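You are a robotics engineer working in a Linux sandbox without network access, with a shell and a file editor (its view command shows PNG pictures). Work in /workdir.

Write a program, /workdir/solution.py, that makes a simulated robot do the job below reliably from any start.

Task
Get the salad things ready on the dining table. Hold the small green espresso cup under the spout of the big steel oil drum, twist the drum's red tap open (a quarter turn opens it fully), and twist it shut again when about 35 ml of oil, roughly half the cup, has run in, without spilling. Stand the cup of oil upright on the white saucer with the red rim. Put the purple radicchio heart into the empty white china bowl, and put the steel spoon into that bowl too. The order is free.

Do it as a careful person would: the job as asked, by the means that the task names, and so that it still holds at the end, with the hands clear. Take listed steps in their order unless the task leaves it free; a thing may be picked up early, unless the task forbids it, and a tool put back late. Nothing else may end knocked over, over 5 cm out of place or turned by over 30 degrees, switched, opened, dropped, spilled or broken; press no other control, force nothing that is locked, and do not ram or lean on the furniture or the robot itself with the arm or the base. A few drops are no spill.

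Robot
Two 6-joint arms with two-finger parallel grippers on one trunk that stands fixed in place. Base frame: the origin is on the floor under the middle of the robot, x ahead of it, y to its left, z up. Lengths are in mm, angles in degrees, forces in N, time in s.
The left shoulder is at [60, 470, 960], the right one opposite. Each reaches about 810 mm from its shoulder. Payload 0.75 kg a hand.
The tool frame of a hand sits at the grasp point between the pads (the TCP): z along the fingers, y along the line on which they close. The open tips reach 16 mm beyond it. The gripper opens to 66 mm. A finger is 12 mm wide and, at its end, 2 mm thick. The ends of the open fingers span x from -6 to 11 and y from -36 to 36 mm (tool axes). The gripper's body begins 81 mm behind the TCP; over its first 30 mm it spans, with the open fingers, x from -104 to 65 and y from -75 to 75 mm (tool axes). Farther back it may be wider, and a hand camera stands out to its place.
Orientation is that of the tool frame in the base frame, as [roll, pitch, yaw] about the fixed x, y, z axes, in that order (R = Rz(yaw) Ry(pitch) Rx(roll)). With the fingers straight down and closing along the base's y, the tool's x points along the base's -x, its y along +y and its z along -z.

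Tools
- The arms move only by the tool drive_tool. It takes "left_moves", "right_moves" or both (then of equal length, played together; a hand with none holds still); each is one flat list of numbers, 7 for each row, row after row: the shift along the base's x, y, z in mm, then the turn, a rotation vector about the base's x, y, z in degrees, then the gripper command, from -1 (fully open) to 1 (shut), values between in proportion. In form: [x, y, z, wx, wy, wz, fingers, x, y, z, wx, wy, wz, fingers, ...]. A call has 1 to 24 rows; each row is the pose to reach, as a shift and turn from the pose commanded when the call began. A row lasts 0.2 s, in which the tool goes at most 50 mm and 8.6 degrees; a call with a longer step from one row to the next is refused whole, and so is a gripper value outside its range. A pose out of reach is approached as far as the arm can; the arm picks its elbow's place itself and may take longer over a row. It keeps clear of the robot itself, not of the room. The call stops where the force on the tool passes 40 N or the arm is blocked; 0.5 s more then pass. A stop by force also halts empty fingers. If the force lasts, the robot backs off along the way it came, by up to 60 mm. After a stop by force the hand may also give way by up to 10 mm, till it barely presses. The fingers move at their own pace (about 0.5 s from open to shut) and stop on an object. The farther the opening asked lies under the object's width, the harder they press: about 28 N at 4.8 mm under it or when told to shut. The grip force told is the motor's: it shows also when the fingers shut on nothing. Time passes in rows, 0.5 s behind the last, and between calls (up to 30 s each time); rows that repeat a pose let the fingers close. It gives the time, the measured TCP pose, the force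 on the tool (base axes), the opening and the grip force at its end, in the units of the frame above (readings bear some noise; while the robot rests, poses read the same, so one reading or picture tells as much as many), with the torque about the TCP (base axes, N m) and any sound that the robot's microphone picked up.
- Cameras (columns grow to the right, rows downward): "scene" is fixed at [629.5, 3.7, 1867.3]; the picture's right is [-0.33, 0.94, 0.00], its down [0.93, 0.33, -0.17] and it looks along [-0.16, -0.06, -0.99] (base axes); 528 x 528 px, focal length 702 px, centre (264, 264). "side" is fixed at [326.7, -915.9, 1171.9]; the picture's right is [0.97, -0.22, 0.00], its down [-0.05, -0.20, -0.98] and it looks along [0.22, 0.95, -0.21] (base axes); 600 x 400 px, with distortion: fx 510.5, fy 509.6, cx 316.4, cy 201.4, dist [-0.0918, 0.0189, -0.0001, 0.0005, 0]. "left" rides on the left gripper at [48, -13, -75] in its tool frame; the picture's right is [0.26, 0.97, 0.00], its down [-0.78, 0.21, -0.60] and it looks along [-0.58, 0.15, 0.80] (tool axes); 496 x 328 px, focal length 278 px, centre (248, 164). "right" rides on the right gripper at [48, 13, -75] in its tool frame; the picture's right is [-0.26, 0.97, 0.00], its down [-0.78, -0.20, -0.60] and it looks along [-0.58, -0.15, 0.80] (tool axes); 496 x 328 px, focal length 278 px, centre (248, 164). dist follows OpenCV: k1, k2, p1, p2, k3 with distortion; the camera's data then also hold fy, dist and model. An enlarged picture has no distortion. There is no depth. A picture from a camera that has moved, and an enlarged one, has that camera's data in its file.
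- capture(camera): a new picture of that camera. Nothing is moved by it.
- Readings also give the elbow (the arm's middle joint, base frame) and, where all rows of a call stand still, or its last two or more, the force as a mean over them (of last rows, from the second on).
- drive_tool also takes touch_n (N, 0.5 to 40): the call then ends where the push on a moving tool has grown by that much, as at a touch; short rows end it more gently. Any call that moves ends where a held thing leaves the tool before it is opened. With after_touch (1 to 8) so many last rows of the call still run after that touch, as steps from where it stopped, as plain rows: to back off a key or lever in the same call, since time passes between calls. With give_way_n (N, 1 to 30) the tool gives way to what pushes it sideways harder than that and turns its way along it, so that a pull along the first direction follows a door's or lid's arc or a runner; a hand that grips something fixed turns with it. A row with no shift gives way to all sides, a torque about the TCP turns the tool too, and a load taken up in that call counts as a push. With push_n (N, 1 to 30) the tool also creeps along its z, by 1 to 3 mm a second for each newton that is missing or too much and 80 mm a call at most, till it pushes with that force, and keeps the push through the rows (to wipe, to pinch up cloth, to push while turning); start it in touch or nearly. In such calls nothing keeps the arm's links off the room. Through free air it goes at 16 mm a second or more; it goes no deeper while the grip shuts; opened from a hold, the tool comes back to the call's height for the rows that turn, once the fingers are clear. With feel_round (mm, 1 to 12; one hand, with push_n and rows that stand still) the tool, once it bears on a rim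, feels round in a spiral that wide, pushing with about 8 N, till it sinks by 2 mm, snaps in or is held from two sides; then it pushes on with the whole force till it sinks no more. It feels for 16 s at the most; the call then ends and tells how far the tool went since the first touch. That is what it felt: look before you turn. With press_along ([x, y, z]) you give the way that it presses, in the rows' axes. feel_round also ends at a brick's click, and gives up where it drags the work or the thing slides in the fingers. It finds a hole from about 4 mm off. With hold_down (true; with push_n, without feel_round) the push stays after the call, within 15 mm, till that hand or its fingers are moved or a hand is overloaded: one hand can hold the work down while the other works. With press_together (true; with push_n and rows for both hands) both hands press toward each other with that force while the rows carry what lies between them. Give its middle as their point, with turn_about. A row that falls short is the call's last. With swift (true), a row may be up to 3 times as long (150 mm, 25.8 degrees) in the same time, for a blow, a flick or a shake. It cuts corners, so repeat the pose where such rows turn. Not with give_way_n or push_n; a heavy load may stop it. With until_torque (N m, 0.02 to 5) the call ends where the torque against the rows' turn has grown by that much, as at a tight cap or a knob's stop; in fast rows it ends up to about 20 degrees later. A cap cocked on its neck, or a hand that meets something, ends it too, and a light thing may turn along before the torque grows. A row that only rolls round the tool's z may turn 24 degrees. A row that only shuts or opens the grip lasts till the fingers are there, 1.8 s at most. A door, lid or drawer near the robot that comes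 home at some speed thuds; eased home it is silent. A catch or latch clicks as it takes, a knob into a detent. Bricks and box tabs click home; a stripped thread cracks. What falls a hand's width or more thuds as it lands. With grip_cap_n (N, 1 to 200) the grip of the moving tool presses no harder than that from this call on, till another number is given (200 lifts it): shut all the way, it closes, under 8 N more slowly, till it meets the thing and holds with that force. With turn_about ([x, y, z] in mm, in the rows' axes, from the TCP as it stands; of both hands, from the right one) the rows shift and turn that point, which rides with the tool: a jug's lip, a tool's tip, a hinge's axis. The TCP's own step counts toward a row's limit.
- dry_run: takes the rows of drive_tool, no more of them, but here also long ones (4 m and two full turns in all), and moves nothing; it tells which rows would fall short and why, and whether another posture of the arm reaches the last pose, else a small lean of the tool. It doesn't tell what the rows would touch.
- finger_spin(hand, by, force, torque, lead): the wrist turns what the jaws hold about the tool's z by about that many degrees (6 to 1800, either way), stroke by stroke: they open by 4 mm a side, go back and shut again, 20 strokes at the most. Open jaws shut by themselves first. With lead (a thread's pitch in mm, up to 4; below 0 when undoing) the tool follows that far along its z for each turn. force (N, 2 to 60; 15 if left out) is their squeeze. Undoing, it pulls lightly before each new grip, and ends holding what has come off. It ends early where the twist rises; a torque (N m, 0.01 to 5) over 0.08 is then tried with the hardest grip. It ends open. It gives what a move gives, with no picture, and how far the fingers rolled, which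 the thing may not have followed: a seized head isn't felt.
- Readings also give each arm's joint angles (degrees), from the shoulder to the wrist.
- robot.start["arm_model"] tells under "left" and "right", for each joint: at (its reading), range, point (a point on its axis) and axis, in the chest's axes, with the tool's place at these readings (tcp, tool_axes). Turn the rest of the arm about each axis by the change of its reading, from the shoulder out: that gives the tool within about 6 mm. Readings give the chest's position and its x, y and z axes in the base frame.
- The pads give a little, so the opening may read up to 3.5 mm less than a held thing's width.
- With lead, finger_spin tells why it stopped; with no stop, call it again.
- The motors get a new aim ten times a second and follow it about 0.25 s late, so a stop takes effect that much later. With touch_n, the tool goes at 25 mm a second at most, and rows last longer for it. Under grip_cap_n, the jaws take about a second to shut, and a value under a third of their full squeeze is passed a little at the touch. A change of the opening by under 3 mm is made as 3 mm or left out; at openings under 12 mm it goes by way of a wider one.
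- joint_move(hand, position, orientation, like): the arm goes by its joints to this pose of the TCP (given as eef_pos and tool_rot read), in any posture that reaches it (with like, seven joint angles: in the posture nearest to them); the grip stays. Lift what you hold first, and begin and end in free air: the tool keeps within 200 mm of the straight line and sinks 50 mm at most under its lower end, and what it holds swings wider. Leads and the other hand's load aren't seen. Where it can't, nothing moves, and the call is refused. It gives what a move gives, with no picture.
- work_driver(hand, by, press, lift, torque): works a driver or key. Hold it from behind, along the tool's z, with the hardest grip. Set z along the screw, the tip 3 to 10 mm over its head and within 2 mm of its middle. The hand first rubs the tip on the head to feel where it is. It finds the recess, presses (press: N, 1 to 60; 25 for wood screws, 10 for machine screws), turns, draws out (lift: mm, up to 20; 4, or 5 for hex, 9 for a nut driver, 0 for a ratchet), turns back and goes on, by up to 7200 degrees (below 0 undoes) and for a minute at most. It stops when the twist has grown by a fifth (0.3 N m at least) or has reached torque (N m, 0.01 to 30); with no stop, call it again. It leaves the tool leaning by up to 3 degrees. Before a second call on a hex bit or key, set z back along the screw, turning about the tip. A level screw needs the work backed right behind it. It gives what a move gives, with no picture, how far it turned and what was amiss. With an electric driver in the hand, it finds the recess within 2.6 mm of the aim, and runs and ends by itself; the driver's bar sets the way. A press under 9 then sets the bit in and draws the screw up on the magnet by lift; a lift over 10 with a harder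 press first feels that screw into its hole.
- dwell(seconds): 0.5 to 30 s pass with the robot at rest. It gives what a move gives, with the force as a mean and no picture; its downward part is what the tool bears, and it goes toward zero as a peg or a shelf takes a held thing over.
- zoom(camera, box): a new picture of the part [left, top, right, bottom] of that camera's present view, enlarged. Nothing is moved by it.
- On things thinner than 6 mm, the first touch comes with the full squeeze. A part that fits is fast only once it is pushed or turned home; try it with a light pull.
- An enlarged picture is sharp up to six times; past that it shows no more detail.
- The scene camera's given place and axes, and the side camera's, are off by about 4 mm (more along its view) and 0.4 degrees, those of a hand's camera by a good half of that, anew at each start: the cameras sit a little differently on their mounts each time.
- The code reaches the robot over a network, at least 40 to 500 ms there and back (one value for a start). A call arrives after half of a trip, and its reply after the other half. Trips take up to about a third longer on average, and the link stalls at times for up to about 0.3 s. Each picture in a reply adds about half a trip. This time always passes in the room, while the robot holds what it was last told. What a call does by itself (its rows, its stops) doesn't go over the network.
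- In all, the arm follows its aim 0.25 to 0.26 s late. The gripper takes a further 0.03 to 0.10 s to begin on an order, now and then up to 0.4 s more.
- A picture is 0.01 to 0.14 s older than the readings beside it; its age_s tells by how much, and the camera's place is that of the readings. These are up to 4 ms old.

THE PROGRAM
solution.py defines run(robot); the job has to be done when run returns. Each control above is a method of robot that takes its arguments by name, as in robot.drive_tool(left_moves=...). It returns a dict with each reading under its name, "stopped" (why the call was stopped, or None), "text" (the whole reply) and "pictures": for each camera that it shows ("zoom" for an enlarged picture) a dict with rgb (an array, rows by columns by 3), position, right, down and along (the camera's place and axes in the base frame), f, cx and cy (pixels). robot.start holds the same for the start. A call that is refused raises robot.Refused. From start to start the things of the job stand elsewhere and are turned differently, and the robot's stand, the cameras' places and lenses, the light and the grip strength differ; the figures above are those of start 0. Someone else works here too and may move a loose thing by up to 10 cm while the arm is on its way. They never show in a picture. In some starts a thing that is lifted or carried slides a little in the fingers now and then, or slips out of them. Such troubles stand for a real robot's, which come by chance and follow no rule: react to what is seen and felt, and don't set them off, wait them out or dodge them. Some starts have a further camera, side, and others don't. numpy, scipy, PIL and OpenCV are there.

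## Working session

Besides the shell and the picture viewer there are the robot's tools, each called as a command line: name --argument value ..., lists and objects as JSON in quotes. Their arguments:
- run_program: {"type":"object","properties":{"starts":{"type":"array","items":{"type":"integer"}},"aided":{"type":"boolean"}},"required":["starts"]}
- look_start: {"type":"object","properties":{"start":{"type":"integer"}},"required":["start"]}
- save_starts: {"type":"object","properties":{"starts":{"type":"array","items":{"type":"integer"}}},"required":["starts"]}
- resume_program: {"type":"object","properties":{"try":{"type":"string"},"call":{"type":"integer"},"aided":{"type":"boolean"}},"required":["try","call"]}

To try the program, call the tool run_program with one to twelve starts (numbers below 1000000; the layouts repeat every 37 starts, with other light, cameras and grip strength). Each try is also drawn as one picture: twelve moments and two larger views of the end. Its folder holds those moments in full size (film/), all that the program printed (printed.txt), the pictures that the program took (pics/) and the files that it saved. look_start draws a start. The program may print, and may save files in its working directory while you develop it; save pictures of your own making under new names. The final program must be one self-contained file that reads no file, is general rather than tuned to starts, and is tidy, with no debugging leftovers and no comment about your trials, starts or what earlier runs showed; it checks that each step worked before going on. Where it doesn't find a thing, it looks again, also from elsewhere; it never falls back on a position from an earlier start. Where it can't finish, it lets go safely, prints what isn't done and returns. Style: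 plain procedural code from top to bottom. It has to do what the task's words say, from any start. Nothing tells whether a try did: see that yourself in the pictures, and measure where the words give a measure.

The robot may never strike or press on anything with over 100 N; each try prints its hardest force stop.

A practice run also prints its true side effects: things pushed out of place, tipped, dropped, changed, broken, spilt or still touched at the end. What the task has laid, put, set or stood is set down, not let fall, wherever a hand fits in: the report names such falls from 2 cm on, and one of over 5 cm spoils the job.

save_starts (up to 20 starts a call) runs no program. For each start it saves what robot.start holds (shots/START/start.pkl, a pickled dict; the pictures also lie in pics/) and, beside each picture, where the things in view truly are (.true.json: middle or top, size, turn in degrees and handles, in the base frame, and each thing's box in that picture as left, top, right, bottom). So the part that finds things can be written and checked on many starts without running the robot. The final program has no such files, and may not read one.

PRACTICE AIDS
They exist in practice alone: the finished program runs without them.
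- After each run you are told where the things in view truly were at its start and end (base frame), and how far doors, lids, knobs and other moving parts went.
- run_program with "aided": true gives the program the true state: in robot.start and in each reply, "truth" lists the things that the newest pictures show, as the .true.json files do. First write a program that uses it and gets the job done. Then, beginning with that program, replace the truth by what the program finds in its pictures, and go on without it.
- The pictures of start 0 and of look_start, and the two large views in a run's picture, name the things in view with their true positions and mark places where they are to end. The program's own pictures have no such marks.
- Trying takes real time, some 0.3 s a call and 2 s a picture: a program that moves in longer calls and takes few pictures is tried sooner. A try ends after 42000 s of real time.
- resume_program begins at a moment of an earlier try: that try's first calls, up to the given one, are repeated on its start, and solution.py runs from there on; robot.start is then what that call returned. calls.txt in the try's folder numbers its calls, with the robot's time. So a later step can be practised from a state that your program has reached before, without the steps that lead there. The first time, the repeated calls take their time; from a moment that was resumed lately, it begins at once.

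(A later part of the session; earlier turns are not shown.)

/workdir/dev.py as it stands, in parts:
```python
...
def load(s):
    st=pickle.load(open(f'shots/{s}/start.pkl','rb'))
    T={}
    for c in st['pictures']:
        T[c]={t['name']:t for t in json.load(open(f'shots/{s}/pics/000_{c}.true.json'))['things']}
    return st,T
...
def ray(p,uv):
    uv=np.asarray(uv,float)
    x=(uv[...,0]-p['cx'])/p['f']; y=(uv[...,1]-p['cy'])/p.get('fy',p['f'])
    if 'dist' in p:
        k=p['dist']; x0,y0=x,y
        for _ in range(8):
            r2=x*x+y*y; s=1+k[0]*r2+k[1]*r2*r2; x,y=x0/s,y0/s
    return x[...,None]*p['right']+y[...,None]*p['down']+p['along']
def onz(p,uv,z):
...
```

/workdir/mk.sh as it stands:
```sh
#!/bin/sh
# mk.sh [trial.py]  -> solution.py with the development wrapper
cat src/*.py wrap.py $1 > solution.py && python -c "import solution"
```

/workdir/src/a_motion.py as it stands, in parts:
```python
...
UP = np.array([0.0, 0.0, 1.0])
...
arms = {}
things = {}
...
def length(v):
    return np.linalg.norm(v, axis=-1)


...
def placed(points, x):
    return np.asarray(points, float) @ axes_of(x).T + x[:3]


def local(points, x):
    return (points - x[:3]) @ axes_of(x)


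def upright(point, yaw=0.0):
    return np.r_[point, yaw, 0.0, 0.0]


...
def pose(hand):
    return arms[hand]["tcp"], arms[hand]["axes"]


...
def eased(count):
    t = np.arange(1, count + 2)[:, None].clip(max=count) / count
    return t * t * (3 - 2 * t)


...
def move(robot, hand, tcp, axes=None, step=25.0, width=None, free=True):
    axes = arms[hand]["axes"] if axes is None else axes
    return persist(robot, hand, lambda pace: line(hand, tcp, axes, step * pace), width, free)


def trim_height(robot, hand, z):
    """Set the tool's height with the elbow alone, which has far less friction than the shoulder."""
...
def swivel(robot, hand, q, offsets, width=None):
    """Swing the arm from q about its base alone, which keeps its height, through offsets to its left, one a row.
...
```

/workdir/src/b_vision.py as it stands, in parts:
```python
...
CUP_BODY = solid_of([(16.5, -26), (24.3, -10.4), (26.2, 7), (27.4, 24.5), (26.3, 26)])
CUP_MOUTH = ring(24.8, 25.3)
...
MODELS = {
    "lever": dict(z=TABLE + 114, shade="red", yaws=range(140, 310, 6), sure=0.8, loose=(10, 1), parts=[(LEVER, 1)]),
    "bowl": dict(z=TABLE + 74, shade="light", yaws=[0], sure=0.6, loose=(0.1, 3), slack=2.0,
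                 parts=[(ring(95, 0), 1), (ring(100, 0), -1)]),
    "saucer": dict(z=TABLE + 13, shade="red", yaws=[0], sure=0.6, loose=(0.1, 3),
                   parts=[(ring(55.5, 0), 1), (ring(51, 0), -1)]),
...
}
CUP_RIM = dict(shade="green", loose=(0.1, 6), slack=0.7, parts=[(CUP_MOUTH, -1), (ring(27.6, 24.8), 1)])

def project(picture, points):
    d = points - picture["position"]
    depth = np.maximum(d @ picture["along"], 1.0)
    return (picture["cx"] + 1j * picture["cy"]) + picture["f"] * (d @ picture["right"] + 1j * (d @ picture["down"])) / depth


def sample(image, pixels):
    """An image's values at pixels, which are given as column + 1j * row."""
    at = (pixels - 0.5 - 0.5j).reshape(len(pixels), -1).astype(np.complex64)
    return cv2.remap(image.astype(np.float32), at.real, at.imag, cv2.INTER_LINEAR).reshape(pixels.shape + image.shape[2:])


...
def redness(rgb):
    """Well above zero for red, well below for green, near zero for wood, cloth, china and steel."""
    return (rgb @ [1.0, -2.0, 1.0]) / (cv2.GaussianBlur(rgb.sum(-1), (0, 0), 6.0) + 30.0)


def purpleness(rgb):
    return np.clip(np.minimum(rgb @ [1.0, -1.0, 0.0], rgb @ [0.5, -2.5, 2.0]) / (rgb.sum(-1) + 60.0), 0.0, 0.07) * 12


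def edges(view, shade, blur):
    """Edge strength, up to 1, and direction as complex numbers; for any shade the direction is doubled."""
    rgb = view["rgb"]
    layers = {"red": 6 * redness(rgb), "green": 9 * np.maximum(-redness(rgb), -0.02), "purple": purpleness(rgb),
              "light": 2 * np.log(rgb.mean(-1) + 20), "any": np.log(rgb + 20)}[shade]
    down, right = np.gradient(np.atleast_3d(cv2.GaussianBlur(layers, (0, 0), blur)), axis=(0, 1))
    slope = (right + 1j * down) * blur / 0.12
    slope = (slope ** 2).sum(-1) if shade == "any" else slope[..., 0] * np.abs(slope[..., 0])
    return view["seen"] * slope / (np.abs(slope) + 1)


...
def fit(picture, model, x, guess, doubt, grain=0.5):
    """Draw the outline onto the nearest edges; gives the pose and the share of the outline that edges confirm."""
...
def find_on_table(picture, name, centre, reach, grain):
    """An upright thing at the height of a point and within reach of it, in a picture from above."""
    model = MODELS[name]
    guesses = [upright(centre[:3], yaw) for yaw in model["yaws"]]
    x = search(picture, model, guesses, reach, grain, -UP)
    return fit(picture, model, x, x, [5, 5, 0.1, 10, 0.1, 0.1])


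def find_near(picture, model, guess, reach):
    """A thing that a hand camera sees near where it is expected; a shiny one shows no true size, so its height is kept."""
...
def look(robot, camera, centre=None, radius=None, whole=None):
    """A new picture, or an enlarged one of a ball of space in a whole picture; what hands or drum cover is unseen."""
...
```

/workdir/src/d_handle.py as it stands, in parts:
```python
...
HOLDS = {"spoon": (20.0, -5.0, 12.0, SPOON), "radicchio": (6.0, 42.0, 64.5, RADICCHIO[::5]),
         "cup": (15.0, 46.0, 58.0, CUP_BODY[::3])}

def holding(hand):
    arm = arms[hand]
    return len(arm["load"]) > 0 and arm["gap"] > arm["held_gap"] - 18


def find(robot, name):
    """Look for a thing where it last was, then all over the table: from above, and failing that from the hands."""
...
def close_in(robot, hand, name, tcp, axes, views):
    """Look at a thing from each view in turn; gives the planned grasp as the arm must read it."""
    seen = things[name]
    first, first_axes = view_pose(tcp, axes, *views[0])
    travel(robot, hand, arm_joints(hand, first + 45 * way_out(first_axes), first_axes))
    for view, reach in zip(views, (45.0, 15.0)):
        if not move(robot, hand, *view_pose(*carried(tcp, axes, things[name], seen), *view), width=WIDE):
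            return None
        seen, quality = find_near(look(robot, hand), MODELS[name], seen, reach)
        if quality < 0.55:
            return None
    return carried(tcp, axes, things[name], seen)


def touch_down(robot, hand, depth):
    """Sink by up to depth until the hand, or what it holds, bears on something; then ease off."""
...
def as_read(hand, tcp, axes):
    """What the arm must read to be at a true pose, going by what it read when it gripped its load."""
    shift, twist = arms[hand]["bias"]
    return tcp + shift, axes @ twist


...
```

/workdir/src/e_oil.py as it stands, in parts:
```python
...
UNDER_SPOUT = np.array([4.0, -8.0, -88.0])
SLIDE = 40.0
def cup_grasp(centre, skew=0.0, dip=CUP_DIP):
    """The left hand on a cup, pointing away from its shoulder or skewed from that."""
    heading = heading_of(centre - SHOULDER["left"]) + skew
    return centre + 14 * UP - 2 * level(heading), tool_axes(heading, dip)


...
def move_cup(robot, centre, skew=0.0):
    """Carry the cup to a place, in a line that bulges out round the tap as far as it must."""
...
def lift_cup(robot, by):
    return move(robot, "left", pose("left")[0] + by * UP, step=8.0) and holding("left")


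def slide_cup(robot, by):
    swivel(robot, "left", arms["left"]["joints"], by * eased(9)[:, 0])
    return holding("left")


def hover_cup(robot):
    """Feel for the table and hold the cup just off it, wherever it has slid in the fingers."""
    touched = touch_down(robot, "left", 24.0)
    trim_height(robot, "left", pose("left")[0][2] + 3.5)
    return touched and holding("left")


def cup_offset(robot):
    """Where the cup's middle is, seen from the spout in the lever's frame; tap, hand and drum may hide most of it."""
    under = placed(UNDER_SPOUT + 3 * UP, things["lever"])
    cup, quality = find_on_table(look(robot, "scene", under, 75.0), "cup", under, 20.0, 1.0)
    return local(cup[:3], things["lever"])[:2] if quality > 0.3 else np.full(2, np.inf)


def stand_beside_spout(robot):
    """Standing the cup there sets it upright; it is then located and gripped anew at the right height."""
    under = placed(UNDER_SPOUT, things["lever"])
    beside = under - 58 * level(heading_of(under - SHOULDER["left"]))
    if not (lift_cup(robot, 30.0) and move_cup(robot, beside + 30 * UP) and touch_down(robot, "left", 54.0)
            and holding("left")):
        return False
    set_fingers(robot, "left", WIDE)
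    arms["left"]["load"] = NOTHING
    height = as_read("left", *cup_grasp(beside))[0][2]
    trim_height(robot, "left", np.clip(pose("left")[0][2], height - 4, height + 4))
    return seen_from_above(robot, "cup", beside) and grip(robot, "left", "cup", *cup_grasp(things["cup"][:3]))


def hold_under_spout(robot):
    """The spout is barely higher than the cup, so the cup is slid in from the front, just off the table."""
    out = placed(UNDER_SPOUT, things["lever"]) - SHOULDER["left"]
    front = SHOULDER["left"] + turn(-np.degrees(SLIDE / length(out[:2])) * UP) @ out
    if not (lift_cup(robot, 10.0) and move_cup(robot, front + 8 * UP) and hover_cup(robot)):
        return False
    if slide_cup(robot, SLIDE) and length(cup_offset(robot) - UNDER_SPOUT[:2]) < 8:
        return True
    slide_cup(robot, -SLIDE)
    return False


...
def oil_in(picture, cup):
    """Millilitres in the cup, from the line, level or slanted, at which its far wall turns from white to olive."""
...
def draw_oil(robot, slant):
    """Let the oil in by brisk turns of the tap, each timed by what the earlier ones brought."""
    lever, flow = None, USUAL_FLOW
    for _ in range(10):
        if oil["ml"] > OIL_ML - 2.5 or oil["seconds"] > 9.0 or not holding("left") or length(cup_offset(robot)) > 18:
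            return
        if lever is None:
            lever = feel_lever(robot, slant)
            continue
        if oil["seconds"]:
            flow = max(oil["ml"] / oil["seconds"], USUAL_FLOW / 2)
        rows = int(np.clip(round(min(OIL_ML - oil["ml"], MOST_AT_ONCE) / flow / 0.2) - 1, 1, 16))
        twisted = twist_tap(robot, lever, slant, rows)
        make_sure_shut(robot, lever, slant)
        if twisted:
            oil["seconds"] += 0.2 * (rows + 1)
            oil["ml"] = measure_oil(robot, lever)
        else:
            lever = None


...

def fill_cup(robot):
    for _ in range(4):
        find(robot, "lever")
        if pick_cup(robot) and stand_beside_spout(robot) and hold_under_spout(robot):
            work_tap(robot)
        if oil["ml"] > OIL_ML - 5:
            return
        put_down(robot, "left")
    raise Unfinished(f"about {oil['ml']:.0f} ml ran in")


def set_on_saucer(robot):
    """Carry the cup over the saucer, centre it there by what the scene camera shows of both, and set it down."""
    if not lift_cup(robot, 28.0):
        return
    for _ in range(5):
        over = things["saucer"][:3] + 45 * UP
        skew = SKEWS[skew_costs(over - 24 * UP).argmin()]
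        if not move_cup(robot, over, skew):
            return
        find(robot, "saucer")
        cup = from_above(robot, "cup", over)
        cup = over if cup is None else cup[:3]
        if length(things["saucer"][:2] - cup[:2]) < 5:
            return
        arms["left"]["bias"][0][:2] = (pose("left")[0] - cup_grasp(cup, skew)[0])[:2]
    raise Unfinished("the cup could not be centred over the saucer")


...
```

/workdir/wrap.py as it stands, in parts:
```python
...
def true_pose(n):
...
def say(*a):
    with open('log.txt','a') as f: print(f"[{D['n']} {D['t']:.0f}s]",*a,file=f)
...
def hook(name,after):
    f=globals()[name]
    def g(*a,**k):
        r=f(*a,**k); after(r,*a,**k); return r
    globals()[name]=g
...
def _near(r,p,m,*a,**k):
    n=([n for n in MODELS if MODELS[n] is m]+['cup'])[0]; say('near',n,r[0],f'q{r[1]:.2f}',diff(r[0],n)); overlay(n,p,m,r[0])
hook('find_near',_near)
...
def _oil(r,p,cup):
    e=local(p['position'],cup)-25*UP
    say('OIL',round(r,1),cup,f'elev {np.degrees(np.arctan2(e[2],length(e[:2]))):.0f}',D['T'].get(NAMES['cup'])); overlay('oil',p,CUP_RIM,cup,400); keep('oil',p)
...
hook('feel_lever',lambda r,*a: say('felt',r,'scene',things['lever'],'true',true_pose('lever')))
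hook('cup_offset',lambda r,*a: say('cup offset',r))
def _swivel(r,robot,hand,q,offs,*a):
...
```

```bash
cd /workdir && for n in spoon radicchio lever; do echo $n; cat runs/03*/log.txt runs/026*/log.txt | grep "near $n" | grep -oE "q[01]\.[0-9]+" | sort | tr '\n' ' ' | cut -c1-260; echo; done; cat to3.py | head -30; sed -n 36,100p runs/033_start63/log.txt | cut -c1-200
```

```text
spoon
q0.62 q0.65 q0.74 q0.81 q0.81 q0.82 q0.82 q0.84 q0.85 q0.86 q0.87 q0.88 q0.88 q0.89 q0.90 q0.91 q0.91 q0.92 q0.92 q0.94 q0.96 

radicchio
q0.95 q0.96 q0.97 q0.98 q0.98 q0.98 q0.98 q0.98 q1.00 q1.00 q1.00 q1.00 q1.00 q1.00 q1.00 q1.00 q1.00 q1.00 q1.00 q1.00 q1.00 q1.00 q1.00 q1.00 q1.00 q1.00 q1.00 q1.00 q1.00 q1.00 q1.00 q1.00 q1.00 q1.02 q1.02 q1.02 q1.02 q1.02 q1.02 q1.03 q1.04 q1.04 q1.04 q1

lever
q0.91 q0.93 q0.93 q0.94 q0.95 q0.95 q0.95 q0.95 q0.95 q0.97 q0.97 q0.98 q1.00 q1.00 q1.00 q1.00 q1.00 q1.00 q1.00 q1.00 q1.00 q1.00 q1.00 q1.00 q1.00 q1.00 q1.00 q1.00 q1.00 q1.00 q1.02 q1.02 q1.02 q1.04 

exec(open('to2.py').read().split("if __name__")[0])
import inspect,re
src=open('src/e_oil.py').read(); f=src[src.index('def oil_in'):src.index('def measure_oil')].replace('def oil_in','def oil_dbg').replace('    if score.max() < 0.48:','    global SC; SC=score\n    if score.max() < 0.48:'); exec(f)
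for f in fs:
    p=pickle.load(open(f,'rb'))[0]; cup,q=C[f]; v=oil_dbg(p,cup); k=SC.argmax(); o=SC.copy(); o[max(k-14,0):k+14]=0
    print(f"{f[5:8]}/{f.split('start')[1].split('/')[0]} {v:.1f} s{SC.max():.2f} 2nd{o.max():.2f}",end=' | ')
[43 69s] bowlfit [ 754.  -273.5  840.1   87.3  -32.6    1.1] q0.93
[43 69s] in bowl spoon True [ 754.  -273.5  840.1   87.3  -32.6    1.1] {'name': 'spoon', 'centre': [756.0, -263.0, 843.0], 'size': [189.0, 39.0, 18.0], 'yaw': 86.0, 'tilt': 32, 'foot_top_z': [786.0, 
[44 69s] top saucer [447.   17.7 803.   -0.1] q0.72 true [453.  28. 803. 135.   0.] err [ -6.  -10.3   0. ]
[45 69s] top cup [500.7 111.7 816.   -1. ] q1.00 true [507.6 123.7 816.  -31.    0. ] err [ -6.9 -11.9   0. ]
[46 69s] top radicchio [669.2 -68.2 816.  127.7] q0.95 true [673. -61. 816. -59.   0.] err [-3.8 -7.2 -0. ]
[48 82s]   r 34 at [593.6 -73.  889.4] [ 7. 35. 40.] err [-0.3 -0.2 -1.4] rot 0.5 gap 33.6 q [ 45.  46.  69. 118. -34. -58.] F [-15. -16.   3.] sag [1.6 0.4] 
[49 83s]   r 5 at [613.3 -70.7 849.3] [ 7. 35. 40.] err [-1.3 -0.6 -1.6] rot 0.3 gap 65.5 q [ 44.  53.  63. 116. -33. -56.] F [-16. -13.   6.] sag [1.5 0.6] 
[50 83s] near radicchio [678.1 -38.2 818.2 127.4   0.    0. ] q1.00 true [673. -61. 816. -59.   0.] err [ 5.1 22.8  2.2]
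[51 85s]   r 6 at [652.  -38.4 836.5] [ 7. 35. 40.] err [-0.1  1.1 -1.4] rot 0.4 gap 65.5 q [ 44.  69.  33. 132. -41. -76.] F [-21. -21.   5.] sag [1.9 0.2] 
[52 85s] near radicchio [678.2 -40.1 821.8 127.7   0.    0. ] q1.04 true [673. -61. 816. -59.   0.] err [ 5.2 20.9  5.8]
[53 86s]   r 3 at [654.8 -37.8 834.8] [ 7. 35. 40.] err [-0.7  0.9 -0.5] rot 0.3 gap 65.5 q [ 44.  70.  31. 133. -41. -78.] F [-4. -4.  5.] sag [1.9 0.2] 
[54 93s] grip radicchio False 0.0 bias [ 5.4  0.4 -4.6]
[56 96s]   r 8 at [615.7 -42.3 908.4] [ 8. 35. 40.] err [-0.9  0.6 -1.1] rot 0.4 gap 65.8 q [ 46.  52.  51. 129. -40. -72.] F [16. 15. -6.] sag [1.9 0.2] 
[58 105s]   r 37 at [ 366.  -415.6 1068.9] [10. 53.  0.] err [-4.2 -0.3  9. ] rot 1.7 gap 65.8 q [ 10. -32. 125.  -0.  50.   0.] F [12.  3.  4.] sag [0.9 0.2] 
[60 106s] top radicchio [687.8 -64.3 816.  125.4] q0.97 true [692. -57. 816. -60.   0.] err [-4.2 -7.3  0. ]
[62 115s]   r 30 at [606.  -76.5 884.2] [13. 30. 40.] err [-1.4  0.3 -2. ] rot 0.3 gap 65.8 q [ 43.  45.  73. 100. -27. -44.] F [-13. -13.   6.] sag [1.5 0.7] 
[63 116s]   r 5 at [630.  -72.  847.4] [12. 30. 40.] err [ 0.6 -0.1  0.1] rot 0.3 gap 65.8 q [ 42.  54.  65. 100. -26. -45.] F [-16. -13.   6.] sag [1.6 0.5] 
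[64 116s] near radicchio [691.2 -34.3 816.3 125.5   0.    0. ] q1.00 true [692. -57. 816. -60.   0.] err [-0.8 22.7  0.3]
[65 118s]   r 5 at [662.1 -39.5 834.3] [12. 30. 40.] err [-0.4 -0.8 -0.7] rot 0.2 gap 65.8 q [ 42.  66.  41. 120. -30. -68.] F [-20. -20.   6.] sag [1.5 0.7] 
[66 118s] near radicchio [694.3 -36.2 819.1 125.4   0.    0. ] q1.00 true [692. -57. 816. -60.   0.] err [ 2.3 20.8  3.1]
[67 120s]   r 4 at [670.9 -38.3 830.6] [12. 30. 40.] err [-0.8  0.4 -1.1] rot 0.3 gap 65.8 q [ 42.  70.  34. 125. -31. -73.] F [-20. -21.   8.] sag [1.5 0.7] 
[68 123s] STOPPED drive_tool stopped in row 6 (right hand): the held thing left the tool; the commanded pose is now the measured one
[68 123s] grip radicchio False 24.6 bias [ 5.4  0.4 -4.6]
[70 127s]   r 8 at [631.6 -47.5 899.9] [12. 30. 40.] err [ 1.9 -0.2 -4.1] rot 0.4 gap 66.1 q [ 44.  52.  56. 118. -31. -64.] F [20. 19. -8.] sag [1.5 0.7] 
[72 135s]   r 34 at [ 369.3 -418.3 1069.9] [10. 53. -0.] err [-0.9 -3.  10. ] rot 2.2 gap 66.1 q [  9. -32. 125.   1.  50.  -1.] F [10.  4.  2.] sag [0.9 0.7] 
[74 136s] top radicchio [704.3 -61.7 816.  135.4] q0.97 true [708. -55. 816. -54.   0.] err [-3.7 -6.7  0. ]
[76 143s]   r 25 at [622.4 -86.8 883.2] [20. 27. 40.] err [-0.3 -0.7 -0.8] rot 0.2 gap 66.1 q [ 39.  45.  76.  81. -17. -32.] F [-11. -10.   6.] sag [1.5 0.5] 
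[77 145s]   r 5 at [643.9 -77.7 844.3] [20. 27. 40.] err [-0.9  0.3 -1.3] rot 0.3 gap 66.1 q [ 38.  53.  68.  80. -16. -31.] F [-14.  -9.   8.] sag [1.5 0.6] 
[78 145s] near radicchio [704.2 -32.8 811.8 135.2   0.    0. ] q1.00 true [708. -55. 816. -54.   0.] err [-3.8 22.2 -4.2]
[79 147s]   r 5 at [672.8 -43.8 827. ] [19. 27. 40.] err [-1.3 -2.2 -3.2] rot 0.5 gap 66.1 q [ 40.  66.  46. 110. -19. -62.] F [-13. -13.  10.] sag [1.4 0.8] 
[80 147s] near radicchio [704.7 -33.5 818.1 135.3   0.    0. ] q1.02 true [708. -55. 816. -54.   0.] err [-3.3 21.5  2.1]
[81 149s]   r 5 at [685.8 -40.5 828.2] [20. 27. 40.] err [ 0.1 -0.7  1.3] rot 0.3 gap 65.8 q [ 39.  70.  38. 122. -20. -75.] F [-15. -16.  10.] sag [1.4 0.8] 
[82 152s] grip radicchio False 40.9 bias [ 5.4  0.4 -4.6]
[84 156s]   r 8 at [645.5 -53.5 899.2] [20. 27. 40.] err [ 1.5  1.  -0.7] rot 0.3 gap 66.1 q [ 40.  51.  61. 108. -19. -59.] F [ 17.  14. -10.] sag [1.4 0.8] 
[86 164s]   r 31 at [ 369.3 -416.9 1071.6] [10. 53.  0.] err [-0.9 -1.6 11.7] rot 2.2 gap 66.1 q [  9. -32. 125.   1.  50.  -0.] F [12.  2.  4.] sag [0.9 0.6] 
[88 164s] top radicchio [713.3 -62.3 816.  151.2] q0.98 true [718. -55. 816. -39.   0.] err [-4.7 -7.3  0. ]
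[90 172s]   r 25 at [632.8 -96.8 879.6] [27. 26. 40.] err [-0.4  0.1 -2.6] rot 0.2 gap 66.1 q [ 35.  45.  78.  46. -11.  -2.] F [-12.  -6.   8.] sag [1.6 0.5] 
[91 174s]   r 5 at [655.1 -85.8 844.9] [27. 26. 40.] err [0.4 0.3 0.7] rot 0.3 gap 66.1 q [ 35.  53.  69.  48. -10.  -4.] F [-16.  -7.   9.] sag [1.5 0.4] 
[92 174s] near radicchio [708.2 -38.6 806.8 151.    0.    0. ] q0.95 true [718. -55. 816. -39.   0.] err [-9.8 16.4 -9.2]
[93 176s]   r 6 at [677.8 -52.  822.2] [26. 25. 40.] err [-0.5 -0.6 -2.6] rot 0.3 gap 66.1 q [ 36.  64.  51.  92.  -9. -47.] F [-8. -7. 14.] sag [1.6 0.5] 
[94 176s] near radicchio [709.8 -39.6 813.4 151.2   0.    0. ] q1.07 true [718. -55. 816. -39.   0.] err [-8.2 15.4 -2.6]
[95 178s]   r 8 at [695.6 -46.5 825.9] [26. 25. 39.] err [ 0.1 -0.8  3.6] rot 0.5 gap 65.8 q [ 36.  69.  40. 123. -11. -80.] F [ -8. -10.  14.] sag [1.6 0.5] 
[96 181s] grip radicchio True 52.6 bias [-9.9 19.  -1.2]
[97 184s] STOPPED drive_tool stopped in row 5 (right hand): the held thing left the tool; the commanded pose is now the measured one
[97 184s]   r 6 at [668.5 -61.2 869.3] [26. 26. 40.] err [ 1.  -0.1 -5.1] rot 0.3 gap 23.8 q [ 36.  56.  58.  99.  -9. -55.] F [-1. -1.  0.] sag [1.6 0.5] STOP
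[98 185s]   r 3 at [665.7 -62.5 868.7] [26. 25. 40.] err [-1.8 -1.4 -5.7] rot 0.4 gap 0.0 q [ 36.  55.  60.  94.  -9. -50.] F [ 11.   9. -14.] sag [1.6 0.5] 
[100 189s]   r 8 at [624.5 -82.2 938.8] [27. 25. 40.] err [-0.  -0.1 -2.2] rot 0.2 gap 66.1 q [ 37.  39.  76.  92. -10. -48.] F [ 13.  10. -12.] sag [1.6 0.5] 
[102 196s]   r 28 at [ 367.1 -417.5 1068.8] [10. 53. -0.] err [-3.1 -2.2  8.9] rot 1.8 gap 66.1 q [ 10. -32. 125.   0.  50.  -1.] F [8. 4. 2.] sag [0.9 0.6] 
[104 196s] top bowl [ 767.1 -233.3  864.1   -0.3] q0.83 true [ 769. -224.  864.  132.    0.] err [-1.9 -9.3  0.1]
[105 196s] bowlfit [ 834.1 -214.3  824.1   20.    -0.     0. ] q0.00
[105 196s] in bowl radicchio False None {'name': 'radicchio heart', 'centre': [699.0, -58.0, 816.0], 'size': [60.0, 75.0, 52.0], 'yaw': -116.0, 'tilt': 0, 'foot_top_z': [790.0, 842.0]}
[107 196s] top radicchio [695.  -65.8 816.  162.8] q0.97 true [699. -58. 816. -26.   0.] err [-4.  -7.8  0. ]
[109 205s]   r 25 at [617.3 -92.  879.1] [21. 28. 27.] err [-0.6 -0.6 -2. ] rot 0.4 gap 66.1 q [ 39.  44.  79.  79. -16. -43.] F [-11.  -8.   8.] sag [1.5 0.7] 
[110 206s]   r 5 at [640.2 -82.  841.7] [21. 28. 27.] err [ 0.7  1.2 -0.8] rot 0.3 gap 66.1 q [ 38.  52.  70.  78. -15. -42.] F [-13.  -8.  10.] sag [1.7 0.4] 
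[111 206s] near radicchio [692.3 -36.9 811.3 162.9   0.    0. ] q1.03 true [699. -58. 816. -26.   0.] err [-6.7 21.1 -4.7]
[112 208s]   r 5 at [666.  -46.2 826.8] [21. 28. 27.] err [ 0.  -0.6  0.1] rot 0.2 gap 66.1 q [ 39.  64.  50. 110. -17. -75.] F [-14. -14.   9.] sag [1.6 0.5] 
[113 208s] near radicchio [692.9 -38.1 818.  163.   -0.   -0. ] q1.05 true [699. -58. 816. -26.   0.] err [-6.1 19.9  2. ]
[114 210s]   r 6 at [684.1 -40.3 822.4] [21. 28. 26.] err [-1.5  0.3 -1.6] rot 0.4 gap 66.1 q [ 39.  70.  37. 127. -20. -94.] F [-16. -16.  10.] sag [1.6 0.5] 
[115 213s] grip radicchio True 52.9 bias [-6. 26.  2.]
[116 215s]   r 6 at [656.9 -53.8 869.8] [20. 29. 27.] err [ 0.1 -1.8 -5.1] rot 0.7 gap 52.4 q [ 39.  56.  56. 114. -18. -79.] F [ 17.  15. -11.] sag [1.6 0.5] 
[118 224s]   r 35 at [ 710.5 -199.1  937. ] [19. 42. 11.] err [-0.1  1.6 -5.7] rot 0.5 gap 52.4 q [24. 48. 52. -6. 34. 18.] F [ -2.  -2. -10.] sag [2.1 0.3] 
[119 224s] top bowl [ 770.1 -233.4  864.1    0.5] q0.81 true [ 769. -224.  864.  132.    0.] err [ 1.1 -9.4  0.1]
[120 227s]   r 10 at [ 742.5 -188.8  885.4] [19. 42. 10.] err [-0.8  0.7  0.3] rot 0.2 gap 52.4 q [23. 62. 34. -5. 36. 17.] F [-26. -11.   1.] sag [2.1 0.3] 
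[121 229s]   r 7 at [ 742.  -188.5  879.6] [19. 42. 10.] err [-0.5  0.3  2.2] rot 0.4 gap 52.4 q [23. 61. 36. -6. 34. 18.] F [ 1. -0.  5.] sag [2.1 0.3] 
[122 231s]   r 7 at [ 743.2 -188.   874.3] [19. 42. 11.] err [0.7 0.8 2.9] rot 0.4 gap 52.4 q [23. 62. 35. -6. 34. 18.] F [-20.  -8.   2.] sag [2.1 0.3] 
```

```bash
cd /workdir && awk '/grip cup/{f=1} f' runs/033_start39/log.txt | grep -vE "near|^\[[0-9]+ [0-9]+s\]   r " | cut -c1-190 | sed -n 1,36p; echo; awk '/grip cup/{f=1} f' runs/033_start38/log.txt | cut -c1-190 | sed -n 1,16p
```

```text
[76 142s] grip cup True 54.6 bias [-15.5  -2.6   6.8]
[77 145s]   l 8 at [464.   79.2 866.4] [-24.  24.   0.] err [ 0.2 -0.5 -0.5] rot 0.3 gap 54.6 q [ 53.  32. 110.  50. -35. -32.] F [  8. -12. -11.] sag [1.4 0.3] 
[78 148s]   l 15 at [541.9  99.7 864.5] [-37.  24.   1.] err [-1.4 -0.2 -2.3] rot 0.1 gap 54.6 q [ 38.  36. 102.   0. -24.  -1.] F [-14.  10.   4.] sag [1.5 0.4] 
[79 151s]   l 7 at [542.2 100.2 856.3] [-38.  24.   1.] err [ 0.3  0.5 -0.2] rot 0.2 gap 54.6 q [ 38.  37. 102.  -0. -24.  -0.] F [-10.   6.   6.] sag [1.5 0.4] 
[80 152s]   l 5 at [542.4 101.  850.2] [-38.  24.   0.] err [ 0.5  1.3 -0.3] rot 0.2 gap 54.6 q [ 37.  38. 102.  -0. -25.  -0.] F [-8.  7.  7.] sag [1.5 0.4] 
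[81 154s]   l 5 at [542.3 100.8 844.5] [-38.  24.   0.] err [0.4 1.1 0. ] rot 0.2 gap 54.6 q [ 37.  39. 102.  -0. -26.  -0.] F [-8.  7.  6.] sag [1.5 0.4] 
[82 156s]   l 6 at [541.8 100.7 837.1] [-38.  24.   0.] err [-0.1  1.  -1.4] rot 0.3 gap 54.6 q [ 37.  40. 102.  -0. -27.  -0.] F [-9.  8.  7.] sag [1.5 0.4] 
[83 158s]   l 5 at [543.  100.6 834.9] [-37.  24.   1.] err [1.1 0.9 2.4] rot 0.1 gap 54.6 q [ 37.  40. 101.   0. -27.  -1.] F [-10.   9.   8.] sag [1.5 0.4] 
[84 160s]   l 7 at [544.8  98.7 834.6] [-37.  23.   1.] err [ 2.9 -1.   8.1] rot 1.0 gap 54.2 q [ 37.  41. 101.   0. -28.  -1.] F [-10.   9.  10.] sag [1.5 0.4] 
[85 162s]   l 2 at [544.8  98.4 834.7] [-37.  23.   1.] err [-0.4 -0.6 -0.4] rot 0.0 gap 54.2 q [ 37.  41. 101.  -0. -28.  -1.] F [-2.  1.  5.] sag [1.5 0.4] 
[85 162s] touch True
[87 163s] top cup [568.3 107.7 816.    0.8] q1.00 true [562.5 114.1 816.  126.    1. ] err [ 5.9 -6.4  0. ]
[88 167s] grip cup True 54.6 bias [-21.8 -10.3   4.3]
[89 168s]   l 4 at [545.8  98.8 843.1] [-38.  23.   1.] err [ 0.9  0.3 -1.2] rot 0.1 gap 54.6 q [ 37.  40. 101.  -0. -27.  -0.] F [ 13.  -8. -13.] sag [1.6 0.3] 
[90 172s]   l 12 at [558.3  28.1 840.5] [-42.  24.   1.] err [-0.9  1.8 -1.8] rot 0.4 gap 54.6 q [ 42.  47.  85.   0. -18.  -1.] F [-14.  13.   4.] sag [1.6 0.5] 
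[91 174s]   l 7 at [558.5  27.7 834.4] [-42.  24.   1.] err [ 0.2 -0.4  1.9] rot 0.1 gap 54.6 q [ 42.  48.  85.  -0. -19.  -0.] F [-11.   9.   6.] sag [1.6 0.5] 
[92 176s]   l 6 at [559.8  26.7 834.1] [-42.  23.   0.] err [ 1.5 -1.4  7.6] rot 0.6 gap 54.6 q [ 42.  48.  84.   0. -20.  -1.] F [-11.   9.  10.] sag [1.6 0.5] 
[93 177s]   l 2 at [560.   26.5 834.3] [-41.  23.   1.] err [ 0.5 -0.3  1. ] rot 0.2 gap 54.6 q [ 42.  48.  84.   0. -20.  -1.] F [-10.   8.   5.] sag [1.6 0.5] 
[93 177s] touch True
[94 178s]   l 2 at [561.2  25.1 836.5] [-42.  23.   0.] err [-0.4  0.2 -0.9] rot 0.1 gap 54.6 q [ 42.  48.  84.   0. -20.  -1.] F [-12.  11.   7.] sag [1.6 0.6] 
[95 181s]   swivel l [ 1.4  5.  10.4 16.7 23.3 29.6 35.  38.6 40.  40. ] -> 38.2 at [585.7  54.6 836.8] gap 54.6 dq [-3.3, 0.0, 0.0, 0.0, -0.5, 0.0, 0.5] F [-4.  2. -2.] tap -0.0 [608.0, 71.
[96 181s] top cup [609.1  61.1 819.    0.6] q1.01 true [601.2  66.9 819.  124.    1. ] err [ 8.  -5.7  0. ]
[96 181s] cup offset [ 6.7 -2.5]
[96 181s] slant [18. 30.]
[101 197s] top cup [610.6  61.6 819.    0.8] q1.00 true [602.2  67.9 820.  124.    1. ] err [ 8.5 -6.3 -1. ]
[101 197s] cup offset [ 5.3 -1.8]
[113 219s] touch True
[115 223s] felt [611.   64.7 906.5 225.    0.    0. ] scene [615.6  64.1 904.  225.    0.    0. ] true [ 608.   71.  904. -135.    0.    0.]
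[116 223s] top cup [611.2  61.9 819.    0.5] q1.01 true [603.2  67.9 821.  124.    1. ] err [ 8.1 -5.9 -2. ]
[116 223s] cup offset [ 4.6 -1.6]
[121 232s] straddle True
[122 234s]   swivel r [ 1.  11.5 19.  19. ] -> 2.3 at [578.2  32.8 909.9] gap 26.5 dq [0.3, 0.0, 0.0, 0.2, 0.1, -0.5, -0.3] F [14.  2. -2.] tap -0.0 [608.0, 72.0, 903.0]
[123 237s]   swivel r [ -1.7 -24.4 -42.2 -42.2 -42.2 -42.2 -42.2 -42.2 -42.2 -42.2 -42.2 -20.    4.3  21.3  21.3] -> 2.4 at [577.9  32.7 910.3] gap 26.5 dq [0.3, 0.0, 0.0, 0.0, -0.9, -0.3, 1
[123 237s] twist 8 True
[124 239s]   swivel r [-4. -4. -4.] -> -2.4 at [579.9  31.  910.9] gap 37.8 dq [-0.2, 0.0, 0.0, -0.1, 0.3, 0.1, -0.4] F [ 1.  2. -0.] tap 0.0 [608.0, 71.0, 902.0]
[127 244s] top lever [615.6  63.6 904.  224.9] q1.00 true [ 608.   71.  904. -135.    0.] err [ 7.6 -7.4 -0. ]

[77 158s] grip cup True 53.7 bias [-2.2  4.3  3.7]
[78 161s]   l 8 at [461.8 136.4 864. ] [-14.  28.  -4.] err [ 0.1 -0.3  0.2] rot 0.3 gap 54.3 q [ 52.  28. 116.  63. -37. -33.] F [ 5. -8. -9.] sag [1.4 0.3] 
[79 166s]   l 18 at [548.8 116.1 861.1] [-36.  29.  -4.] err [-0.9 -1.1 -2.6] rot 0.4 gap 54.3 q [ 36.  35. 101.   1. -17.   3.] F [-11.   8.   4.] sag [1.5 0.3] 
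[80 168s]   l 7 at [549.3 116.4 853.1] [-36.  29.  -4.] err [0.5 0.3 0. ] rot 0.1 gap 54.3 q [ 36.  36. 101.   1. -18.   3.] F [-8.  5.  5.] sag [1.5 0.3] 
[81 170s]   l 6 at [550.6 115.4 852.7] [-36.  28.  -4.] err [ 1.8 -0.7  5.6] rot 0.9 gap 54.3 q [ 36.  36. 101.   1. -20.   3.] F [-1.  2.  8.] sag [1.5 0.3] 
[82 172s]   l 2 at [550.6 115.3 852.7] [-35.  28.  -4.] err [ 0.3 -0.1 -0.5] rot 0.2 gap 54.3 q [ 36.  36. 101.   2. -20.   2.] F [-2.  3.  5.] sag [1.5 0.3] 
[82 172s] touch True
[84 175s]   l 2 at [539.9 121.3 838.3] [-36.  30.  -4.] err [ 0.7 -0.3  0.6] rot 0.2 gap 65.9 q [ 36.  36. 103.   0. -20.   3.] F [ 2. -2.  3.] sag [1.5 0.2] 
[85 175s] top cup [554.8 106.8 816.   -0.8] q1.04 true [555.  100.4 816.  106.    1. ] err [-0.3  6.4  0. ]
[86 179s] STOPPED drive_tool stopped in row 2 (left hand): the held thing left the tool; the commanded pose is now the measured one
[86 179s] grip cup False 21.3 bias [-2.2  4.3  3.7]
[88 183s]   l 7 at [512.4 144.  897.4] [-36.  30.  -4.] err [1.  1.2 0. ] rot 0.3 gap 65.9 q [ 36.  24. 112.  -0. -15.   4.] F [11. -7. -8.] sag [1.5 0.2] 
[89 189s]   l 21 at [ 367.5  415.7 1064.4] [-10.  54.  -0.] err [-2.7  0.4  4.5] rot 1.3 gap 65.9 q [ 10. -31. 126.   0.  50.  -1.] F [10. -3.  2.] sag [0.9 0.5] 
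[91 190s] top lever [607.5  74.2 904.  225.1] q1.00 true [ 608.   71.  904. -135.    0.] err [-0.5  3.2 -0. ]
[92 190s] top cup [568.6  97.2 816.   -0.2] q0.99 true [569.8  91.4 816.  143.    1. ] err [-1.2  5.8  0. ]
[93 197s]   l 22 at [498.6 135.1 892.9] [-28.  30.  -0.] err [ 0.9 -0.2  0.8] rot 0.3 gap 65.9 q [ 41.  24. 113.  36. -20. -28.] F [-8.  8.  5.] sag [1.5 0.3] 
```

```bash
cd /workdir && python - <<'EOF'
import re
def sub(path,a,b):
    s=open(path).read(); assert s.count(a)==1,(path,a,s.count(a)); open(path,'w').write(s.replace(a,b))
sub('src/b_vision.py','''"green": 9 * np.maximum(-redness(rgb), -0.02)''','''"green": 9 * np.clip(-redness(rgb), -0.02, 0.15)''')
sub('src/b_vision.py','''CUP_RIM = dict(''','''CLOSE_UPS = dict(MODELS, cup=dict(MODELS["cup"], sure=0.75, parts=[(CUP_BODY, 1)]), spoon=dict(MODELS["spoon"], sure=0.55))
CUP_RIM = dict(''')
sub('src/d_handle.py','''find_near(look(robot, hand), MODELS[name], seen, reach)
        if quality < 0.55:''','''find_near(look(robot, hand), CLOSE_UPS[name], seen, reach)
        if quality < CLOSE_UPS[name]["sure"]:''')
sub('src/d_handle.py','"cup": (15.0, 46.0, 58.0','"cup": (15.0, 50.5, 57.0')
sub('src/d_handle.py','''    for _ in range(5):
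        find(robot, name)
        picked''','''    for _ in range(8):
        find(robot, name)
        picked''')
sub('src/e_oil.py','''    swivel(robot, "left", arms["left"]["joints"], by * eased(9)[:, 0])
    return holding("left")''','''    return abs(swivel(robot, "left", arms["left"]["joints"], by * eased(9)[:, 0]) - by) < 7 and holding("left")''')
sub('src/e_oil.py','''    touched = touch_down(robot, "left", 24.0)
    trim_height(robot, "left", pose("left")[0][2] + 3.5)
''','''    tcp, axes = pose("left")
    touched = touch_down(robot, "left", 24.0)
    height = pose("left")[0][2] + 3.5
    move(robot, "left", np.r_[tcp[:2], height], axes, step=6.0, free=False)
    trim_height(robot, "left", height)
''')
sub('src/e_oil.py','''def cup_offset(robot):
    """Where the cup's middle is, seen from the spout in the lever's frame; tap, hand and drum may hide most of it."""
    under = placed(UNDER_SPOUT + 3 * UP, things["lever"])
    cup, quality = find_on_table(look(robot, "scene", under, 75.0), "cup", under, 20.0, 1.0)
    return local(cup[:3], things["lever"])[:2] if quality > 0.3 else np.full(2, np.inf)
''','''def cup_is_off(robot, point, by):
    """Whether the scene camera, unless drum and hands block its view, shows the cup far from a point of the tap's frame."""
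    under = placed(UNDER_SPOUT + 3 * UP, things["lever"])
    picture = look(robot, "scene", under, 75.0)
    if sample(picture["seen"], project(picture, under + CUP_MOUTH)).mean() < 0.5:
        return False
    cup, quality = find_on_table(picture, "cup", under, 20.0, 1.0)
    return quality < 0.3 or length((local(cup[:3], things["lever"]) - point)[:2]) > by
''')
sub('src/e_oil.py','''    height = as_read("left", *cup_grasp(beside))[0][2]
    trim_height(robot, "left", np.clip(pose("left")[0][2], height - 4, height + 4))
''','''    tcp, height = pose("left")[0], as_read("left", *cup_grasp(beside))[0][2]
    if abs(tcp[2] - height) > 5:
        move(robot, "left", np.r_[tcp[:2], height], step=6.0)
''')
sub('src/e_oil.py','''    if not (lift_cup(robot, 10.0) and move_cup(robot, front + 8 * UP) and hover_cup(robot)):
        return False
    if slide_cup(robot, SLIDE) and length(cup_offset(robot) - UNDER_SPOUT[:2]) < 8:
''','''    height = pose("left")[0][2]
    if not (lift_cup(robot, 10.0) and move_cup(robot, front + 8 * UP) and hover_cup(robot)
            and abs(pose("left")[0][2] - height - 3) < 8):
        return False
    if slide_cup(robot, SLIDE) and not cup_is_off(robot, UNDER_SPOUT, 9.0):
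''')
sub('src/e_oil.py','''not holding("left") or length(cup_offset(robot)) > 18:''','''not holding("left") or cup_is_off(robot, 0.0, 18.0):''')
sub('src/e_oil.py','''def fill_cup(robot):
    for _ in range(4):''','''def fill_cup(robot):
    for _ in range(6):''')
sub('wrap.py',"""hook('cup_offset',lambda r,*a: say('cup offset',r))""","""hook('cup_is_off',lambda r,*a: say('cup is off',r,local(true_pose('cup')[:3],true_pose('lever')) if true_pose('cup') is not None else ''))""")
sub('wrap.py',"""if MODELS[n] is m]""","""if MODELS[n]['shade']==m['shade'] and n!='saucer']""")
EOF
./mk.sh && cat to2.py | head -30
```

```text
exec(open('tv.py').read().split("def one")[0])
import pickle
fs=sorted(glob.glob('runs/02[4-9]*/k*_oil.pkl')+glob.glob('runs/0[3-9]*/k*_oil.pkl'))
def data():
    try: return pickle.load(open('oil_cache.pkl','rb'))
    except Exception: return {}
C=data()
for f in fs:
    if f in C: continue
    p,T,th,ar=pickle.load(open(f,'rb'))
    cup=upright(p['position']+p['along']*0)
    lv=th['lever']; cup=upright(placed(UNDER_SPOUT+8*UP,lv))
    seen=find_near(p,CUP_RIM,cup,45.)[0]; seen,q=fit(p,CUP_RIM,seen,upright(seen[:3]),[10,10,10,.1,6,6],.3)
    C[f]=(seen,q)
pickle.dump(C,open('oil_cache.pkl','wb'))
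if __name__=='__main__':
  ims=[]
  for f in fs:
    p,T,th,ar=pickle.load(open(f,'rb')); cup,q=C[f]
    heights=np.arange(24,-22,-.25); radii=np.interp(heights,*CUP_INSIDE.T); eye=local(p['position'],cup)
    wall=radii[:,None,None]*level(heading_of(-eye)+np.arange(90,-91,-1))+heights[:,None,None]*UP
    at=wall+(eye-wall)*(25.3-wall[...,2:])/(eye[2]-wall[...,2:]); vis=length(at[...,:2])<23.5
    im=sample(p['rgb'],project(p,placed(wall,cup))); im=np.clip(im*1.5,0,255).astype(np.uint8); im[~vis]=(0,0,90)
    cv2.putText(im,f"{f[5:8]}/{f.split('start')[1].split('/')[0]} {oil_in(p,cup):.0f} q{q:.2f}",(2,180),0,.42,(255,255,0),1); ims.append(im)
  sheet(ims,8,'pics/m.png'); print(len(ims))
```

```bash
cd /workdir && cat > to4.py <<'EOF'
exec(open('tv.py').read().split("def one")[0])
import pickle
C=pickle.load(open('oil_cache.pkl','rb'))
fs=sorted(glob.glob('runs/02[4-9]*/k*_oil.pkl')+glob.glob('runs/0[3-9]*/k*_oil.pkl'))
out=[]
for f in fs:
    if f not in C: continue
    p,T,th,ar=pickle.load(open(f,'rb'))
    cup=upright(placed(UNDER_SPOUT+8*UP,th['lever']))
    seen=find_near(p,CUP_RIM,cup,45.)[0]; seen,q=fit(p,CUP_RIM,seen,upright(seen[:3]),[10,10,10,.1,6,6],.3)
    a,b=oil_in(p,C[f][0]),oil_in(p,seen); out.append(b-a)
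    print(f"{f[5:8]}/{f.split('start')[1].split('/')[0]} {a:.1f}->{b:.1f} q{C[f][1]:.2f}->{q:.2f}",end=' | ')
print(np.mean(out),np.std(out))
EOF
python to4.py; sed -n 1,60p tv.py
```

```text
024/0 12.6->12.9 q0.79->0.77 | 024/0 25.5->26.3 q0.81->0.79 | 024/0 34.3->34.7 q0.81->0.78 | 024/14 9.9->10.6 q0.80->0.75 | 024/14 24.7->25.5 q0.81->0.78 | 024/14 34.3->35.1 q0.80->0.77 | 026/10 0.0->0.0 q0.63->0.63 | 026/10 6.1->6.1 q0.91->0.88 | 026/10 20.7->21.1 q0.80->0.80 | 026/10 21.1->21.8 q0.92->0.91 | 026/15 11.2->11.5 q0.85->0.82 | 026/15 25.1->26.3 q0.81->0.83 | 026/15 34.7->35.1 q0.74->0.72 | 026/26 9.9->10.2 q0.63->0.59 | 026/26 23.5->23.9 q0.64->0.61 | 026/26 33.4->33.4 q0.61->0.57 | 026/3 12.6->12.6 q0.66->0.66 | 026/3 29.2->29.6 q0.69->0.66 | 026/3 35.6->36.0 q0.71->0.68 | 030/10 9.0->9.3 q0.69->0.65 | 030/10 23.9->23.9 q0.62->0.59 | 030/10 34.7->35.1 q0.62->0.58 | 030/26 10.6->10.6 q0.62->0.57 | 030/26 24.3->25.1 q0.65->0.60 | 030/26 32.6->33.4 q0.63->0.59 | 031/37 11.5->11.9 q0.65->0.63 | 031/37 25.9->26.3 q0.62->0.61 | 031/37 33.0->33.4 q0.63->0.62 | 031/38 14.4->14.8 q0.54->0.53 | 031/38 27.5->26.7 q0.55->0.54 | 031/38 48.5->45.7 q0.53->0.51 | 031/46 10.9->10.9 q0.61->0.58 | 031/46 24.3->25.1 q0.61->0.57 | 031/46 31.7->32.1 q0.62->0.58 | 031/49 12.6->12.9 q0.66->0.62 | 031/49 26.7->27.1 q0.66->0.62 | 031/49 32.1->32.1 q0.63->0.60 | 031/56 12.2->12.2 q0.60->0.57 | 031/56 24.7->24.7 q0.57->0.55 | 031/56 33.0->32.6 q0.64->0.62 | 0.26600941338924117 0.608987461048124
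import glob
for f in sorted(glob.glob('src/*.py')): exec(open(f).read())
import dev,time,sys
from PIL import Image
np.set_printoptions(precision=1,suppress=True,linewidth=200)
NAMES={'cup':'espresso cup','saucer':'saucer','radicchio':'radicchio heart','bowl':'china bowl','spoon':'spoon','lever':'oil tap'}
def true_pose(T,n):
    t=T.get(NAMES[n])
    if t is None: return None
    c=np.array(t['centre'],float); yaw=t.get('yaw',0)
    if n=='cup': c=c-11*level(yaw)
    if n=='saucer': c[2]=803
    if n=='bowl': c[2]=864
    if n=='radicchio': yaw+=90
    if n=='lever': c=np.array([*t['pivot'][:2],904.]); yaw=225+t['now']
    return upright(c,yaw)
def layout(s):
    st,T=dev.load(s); T={**T.get('side',{}),**T['scene']}; things.clear()
    for n in MODELS:
        t=true_pose(T,n); things[n]=t if t is not None else upright([679,71,904],225)
def prep(p):
    p=dict(p)
    for k in ('position','right','down','along'): p[k]=np.array(p[k],float)
    p['seen']=np.ones(p['rgb'].shape[:2],bool); return p
def drawn(p,model,x,size=240,rad=None):
    rad=rad or size_of(model)+20
    v=facing(p,x[:3],rad,2*rad/size); im=np.clip(v['rgb'],0,255).astype(np.uint8); im[~v['seen']]=im[~v['seen']]//2+np.uint8([0,0,90])
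    for a in project(v,placed(contour(v,model,x)[0],x)): cv2.circle(im,(int(a.real),int(a.imag)),1,(0,255,255),-1)
    return cv2.resize(im,(size,size))
def sheet(ims,cols,path='/tmp/m.png'):
    ims=ims+[0*ims[0]]*(-len(ims)%cols)
    Image.fromarray(np.vstack([np.hstack(ims[i:i+cols]) for i in range(0,len(ims),cols)])).save(path)
def one(s):
    st,T=dev.load(s); p=prep(st['pictures']['scene']); out=f'{s:2d} '; bad=[]; things.clear()
    for n in ['lever','bowl','saucer','radicchio','cup','spoon']:
        t=true_pose(T['scene'],n); out+=f'| {n[:3]} '
        for k,(x,q) in enumerate(search_table(p,n)):
            e=x[:2]-t[:2] if t is not None else np.zeros(2)
            out+=f'{q:.2f}'+('* ' if length(e)<22 else ' ')
            if length(e)<22: things.setdefault(n,x)
            if k==0 and length(e)>22: bad.append(drawn(p,MODELS[n],x))
    return out,bad
if __name__=='__main__':
    from multiprocessing import Pool
    t0=time.time(); R=Pool(2).map(one,range(27))
    for o,b in R: print(o)
    print(time.time()-t0); B=sum([b for o,b in R],[])
    if B: sheet(B[:24],6)
```

```bash
cd /workdir && python - <<'EOF'
def sub(path,a,b):
    s=open(path).read(); assert s.count(a)==1,(path,a,s.count(a)); open(path,'w').write(s.replace(a,b))
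sub('src/b_vision.py','''    layers = {"red": 6 * redness(rgb), "green": 9 * np.clip(-redness(rgb), -0.02, 0.15), "purple": purpleness(rgb),
              "light": 2 * np.log(rgb.mean(-1) + 20), "any": np.log(rgb + 20)}[shade]''','''    red = redness(rgb)
    layers = {"red": 6 * red, "green": 9 * np.maximum(-red, -0.02), "flat green": 9 * np.clip(-red, -0.02, 0.15),
              "purple": purpleness(rgb), "light": 2 * np.log(rgb.mean(-1) + 20), "any": np.log(rgb + 20)}[shade]''')
sub('src/b_vision.py','''CLOSE_UPS = dict(MODELS, cup=dict(MODELS["cup"], sure=0.75, parts=[(CUP_BODY, 1)]), spoon=dict(MODELS["spoon"], sure=0.55))
''','''CLOSE_UPS = dict(MODELS, spoon=dict(MODELS["spoon"], sure=0.55),
                 cup=dict(MODELS["cup"], shade="flat green", sure=0.75, parts=[(CUP_BODY, 1)]))
''')
sub('wrap.py',"""if MODELS[n]['shade']==m['shade'] and n!='saucer']""","""if MODELS[n]['shade']==m['shade'].split()[-1] and n!='saucer']""")
EOF
./mk.sh
```

```text
(no output)
```

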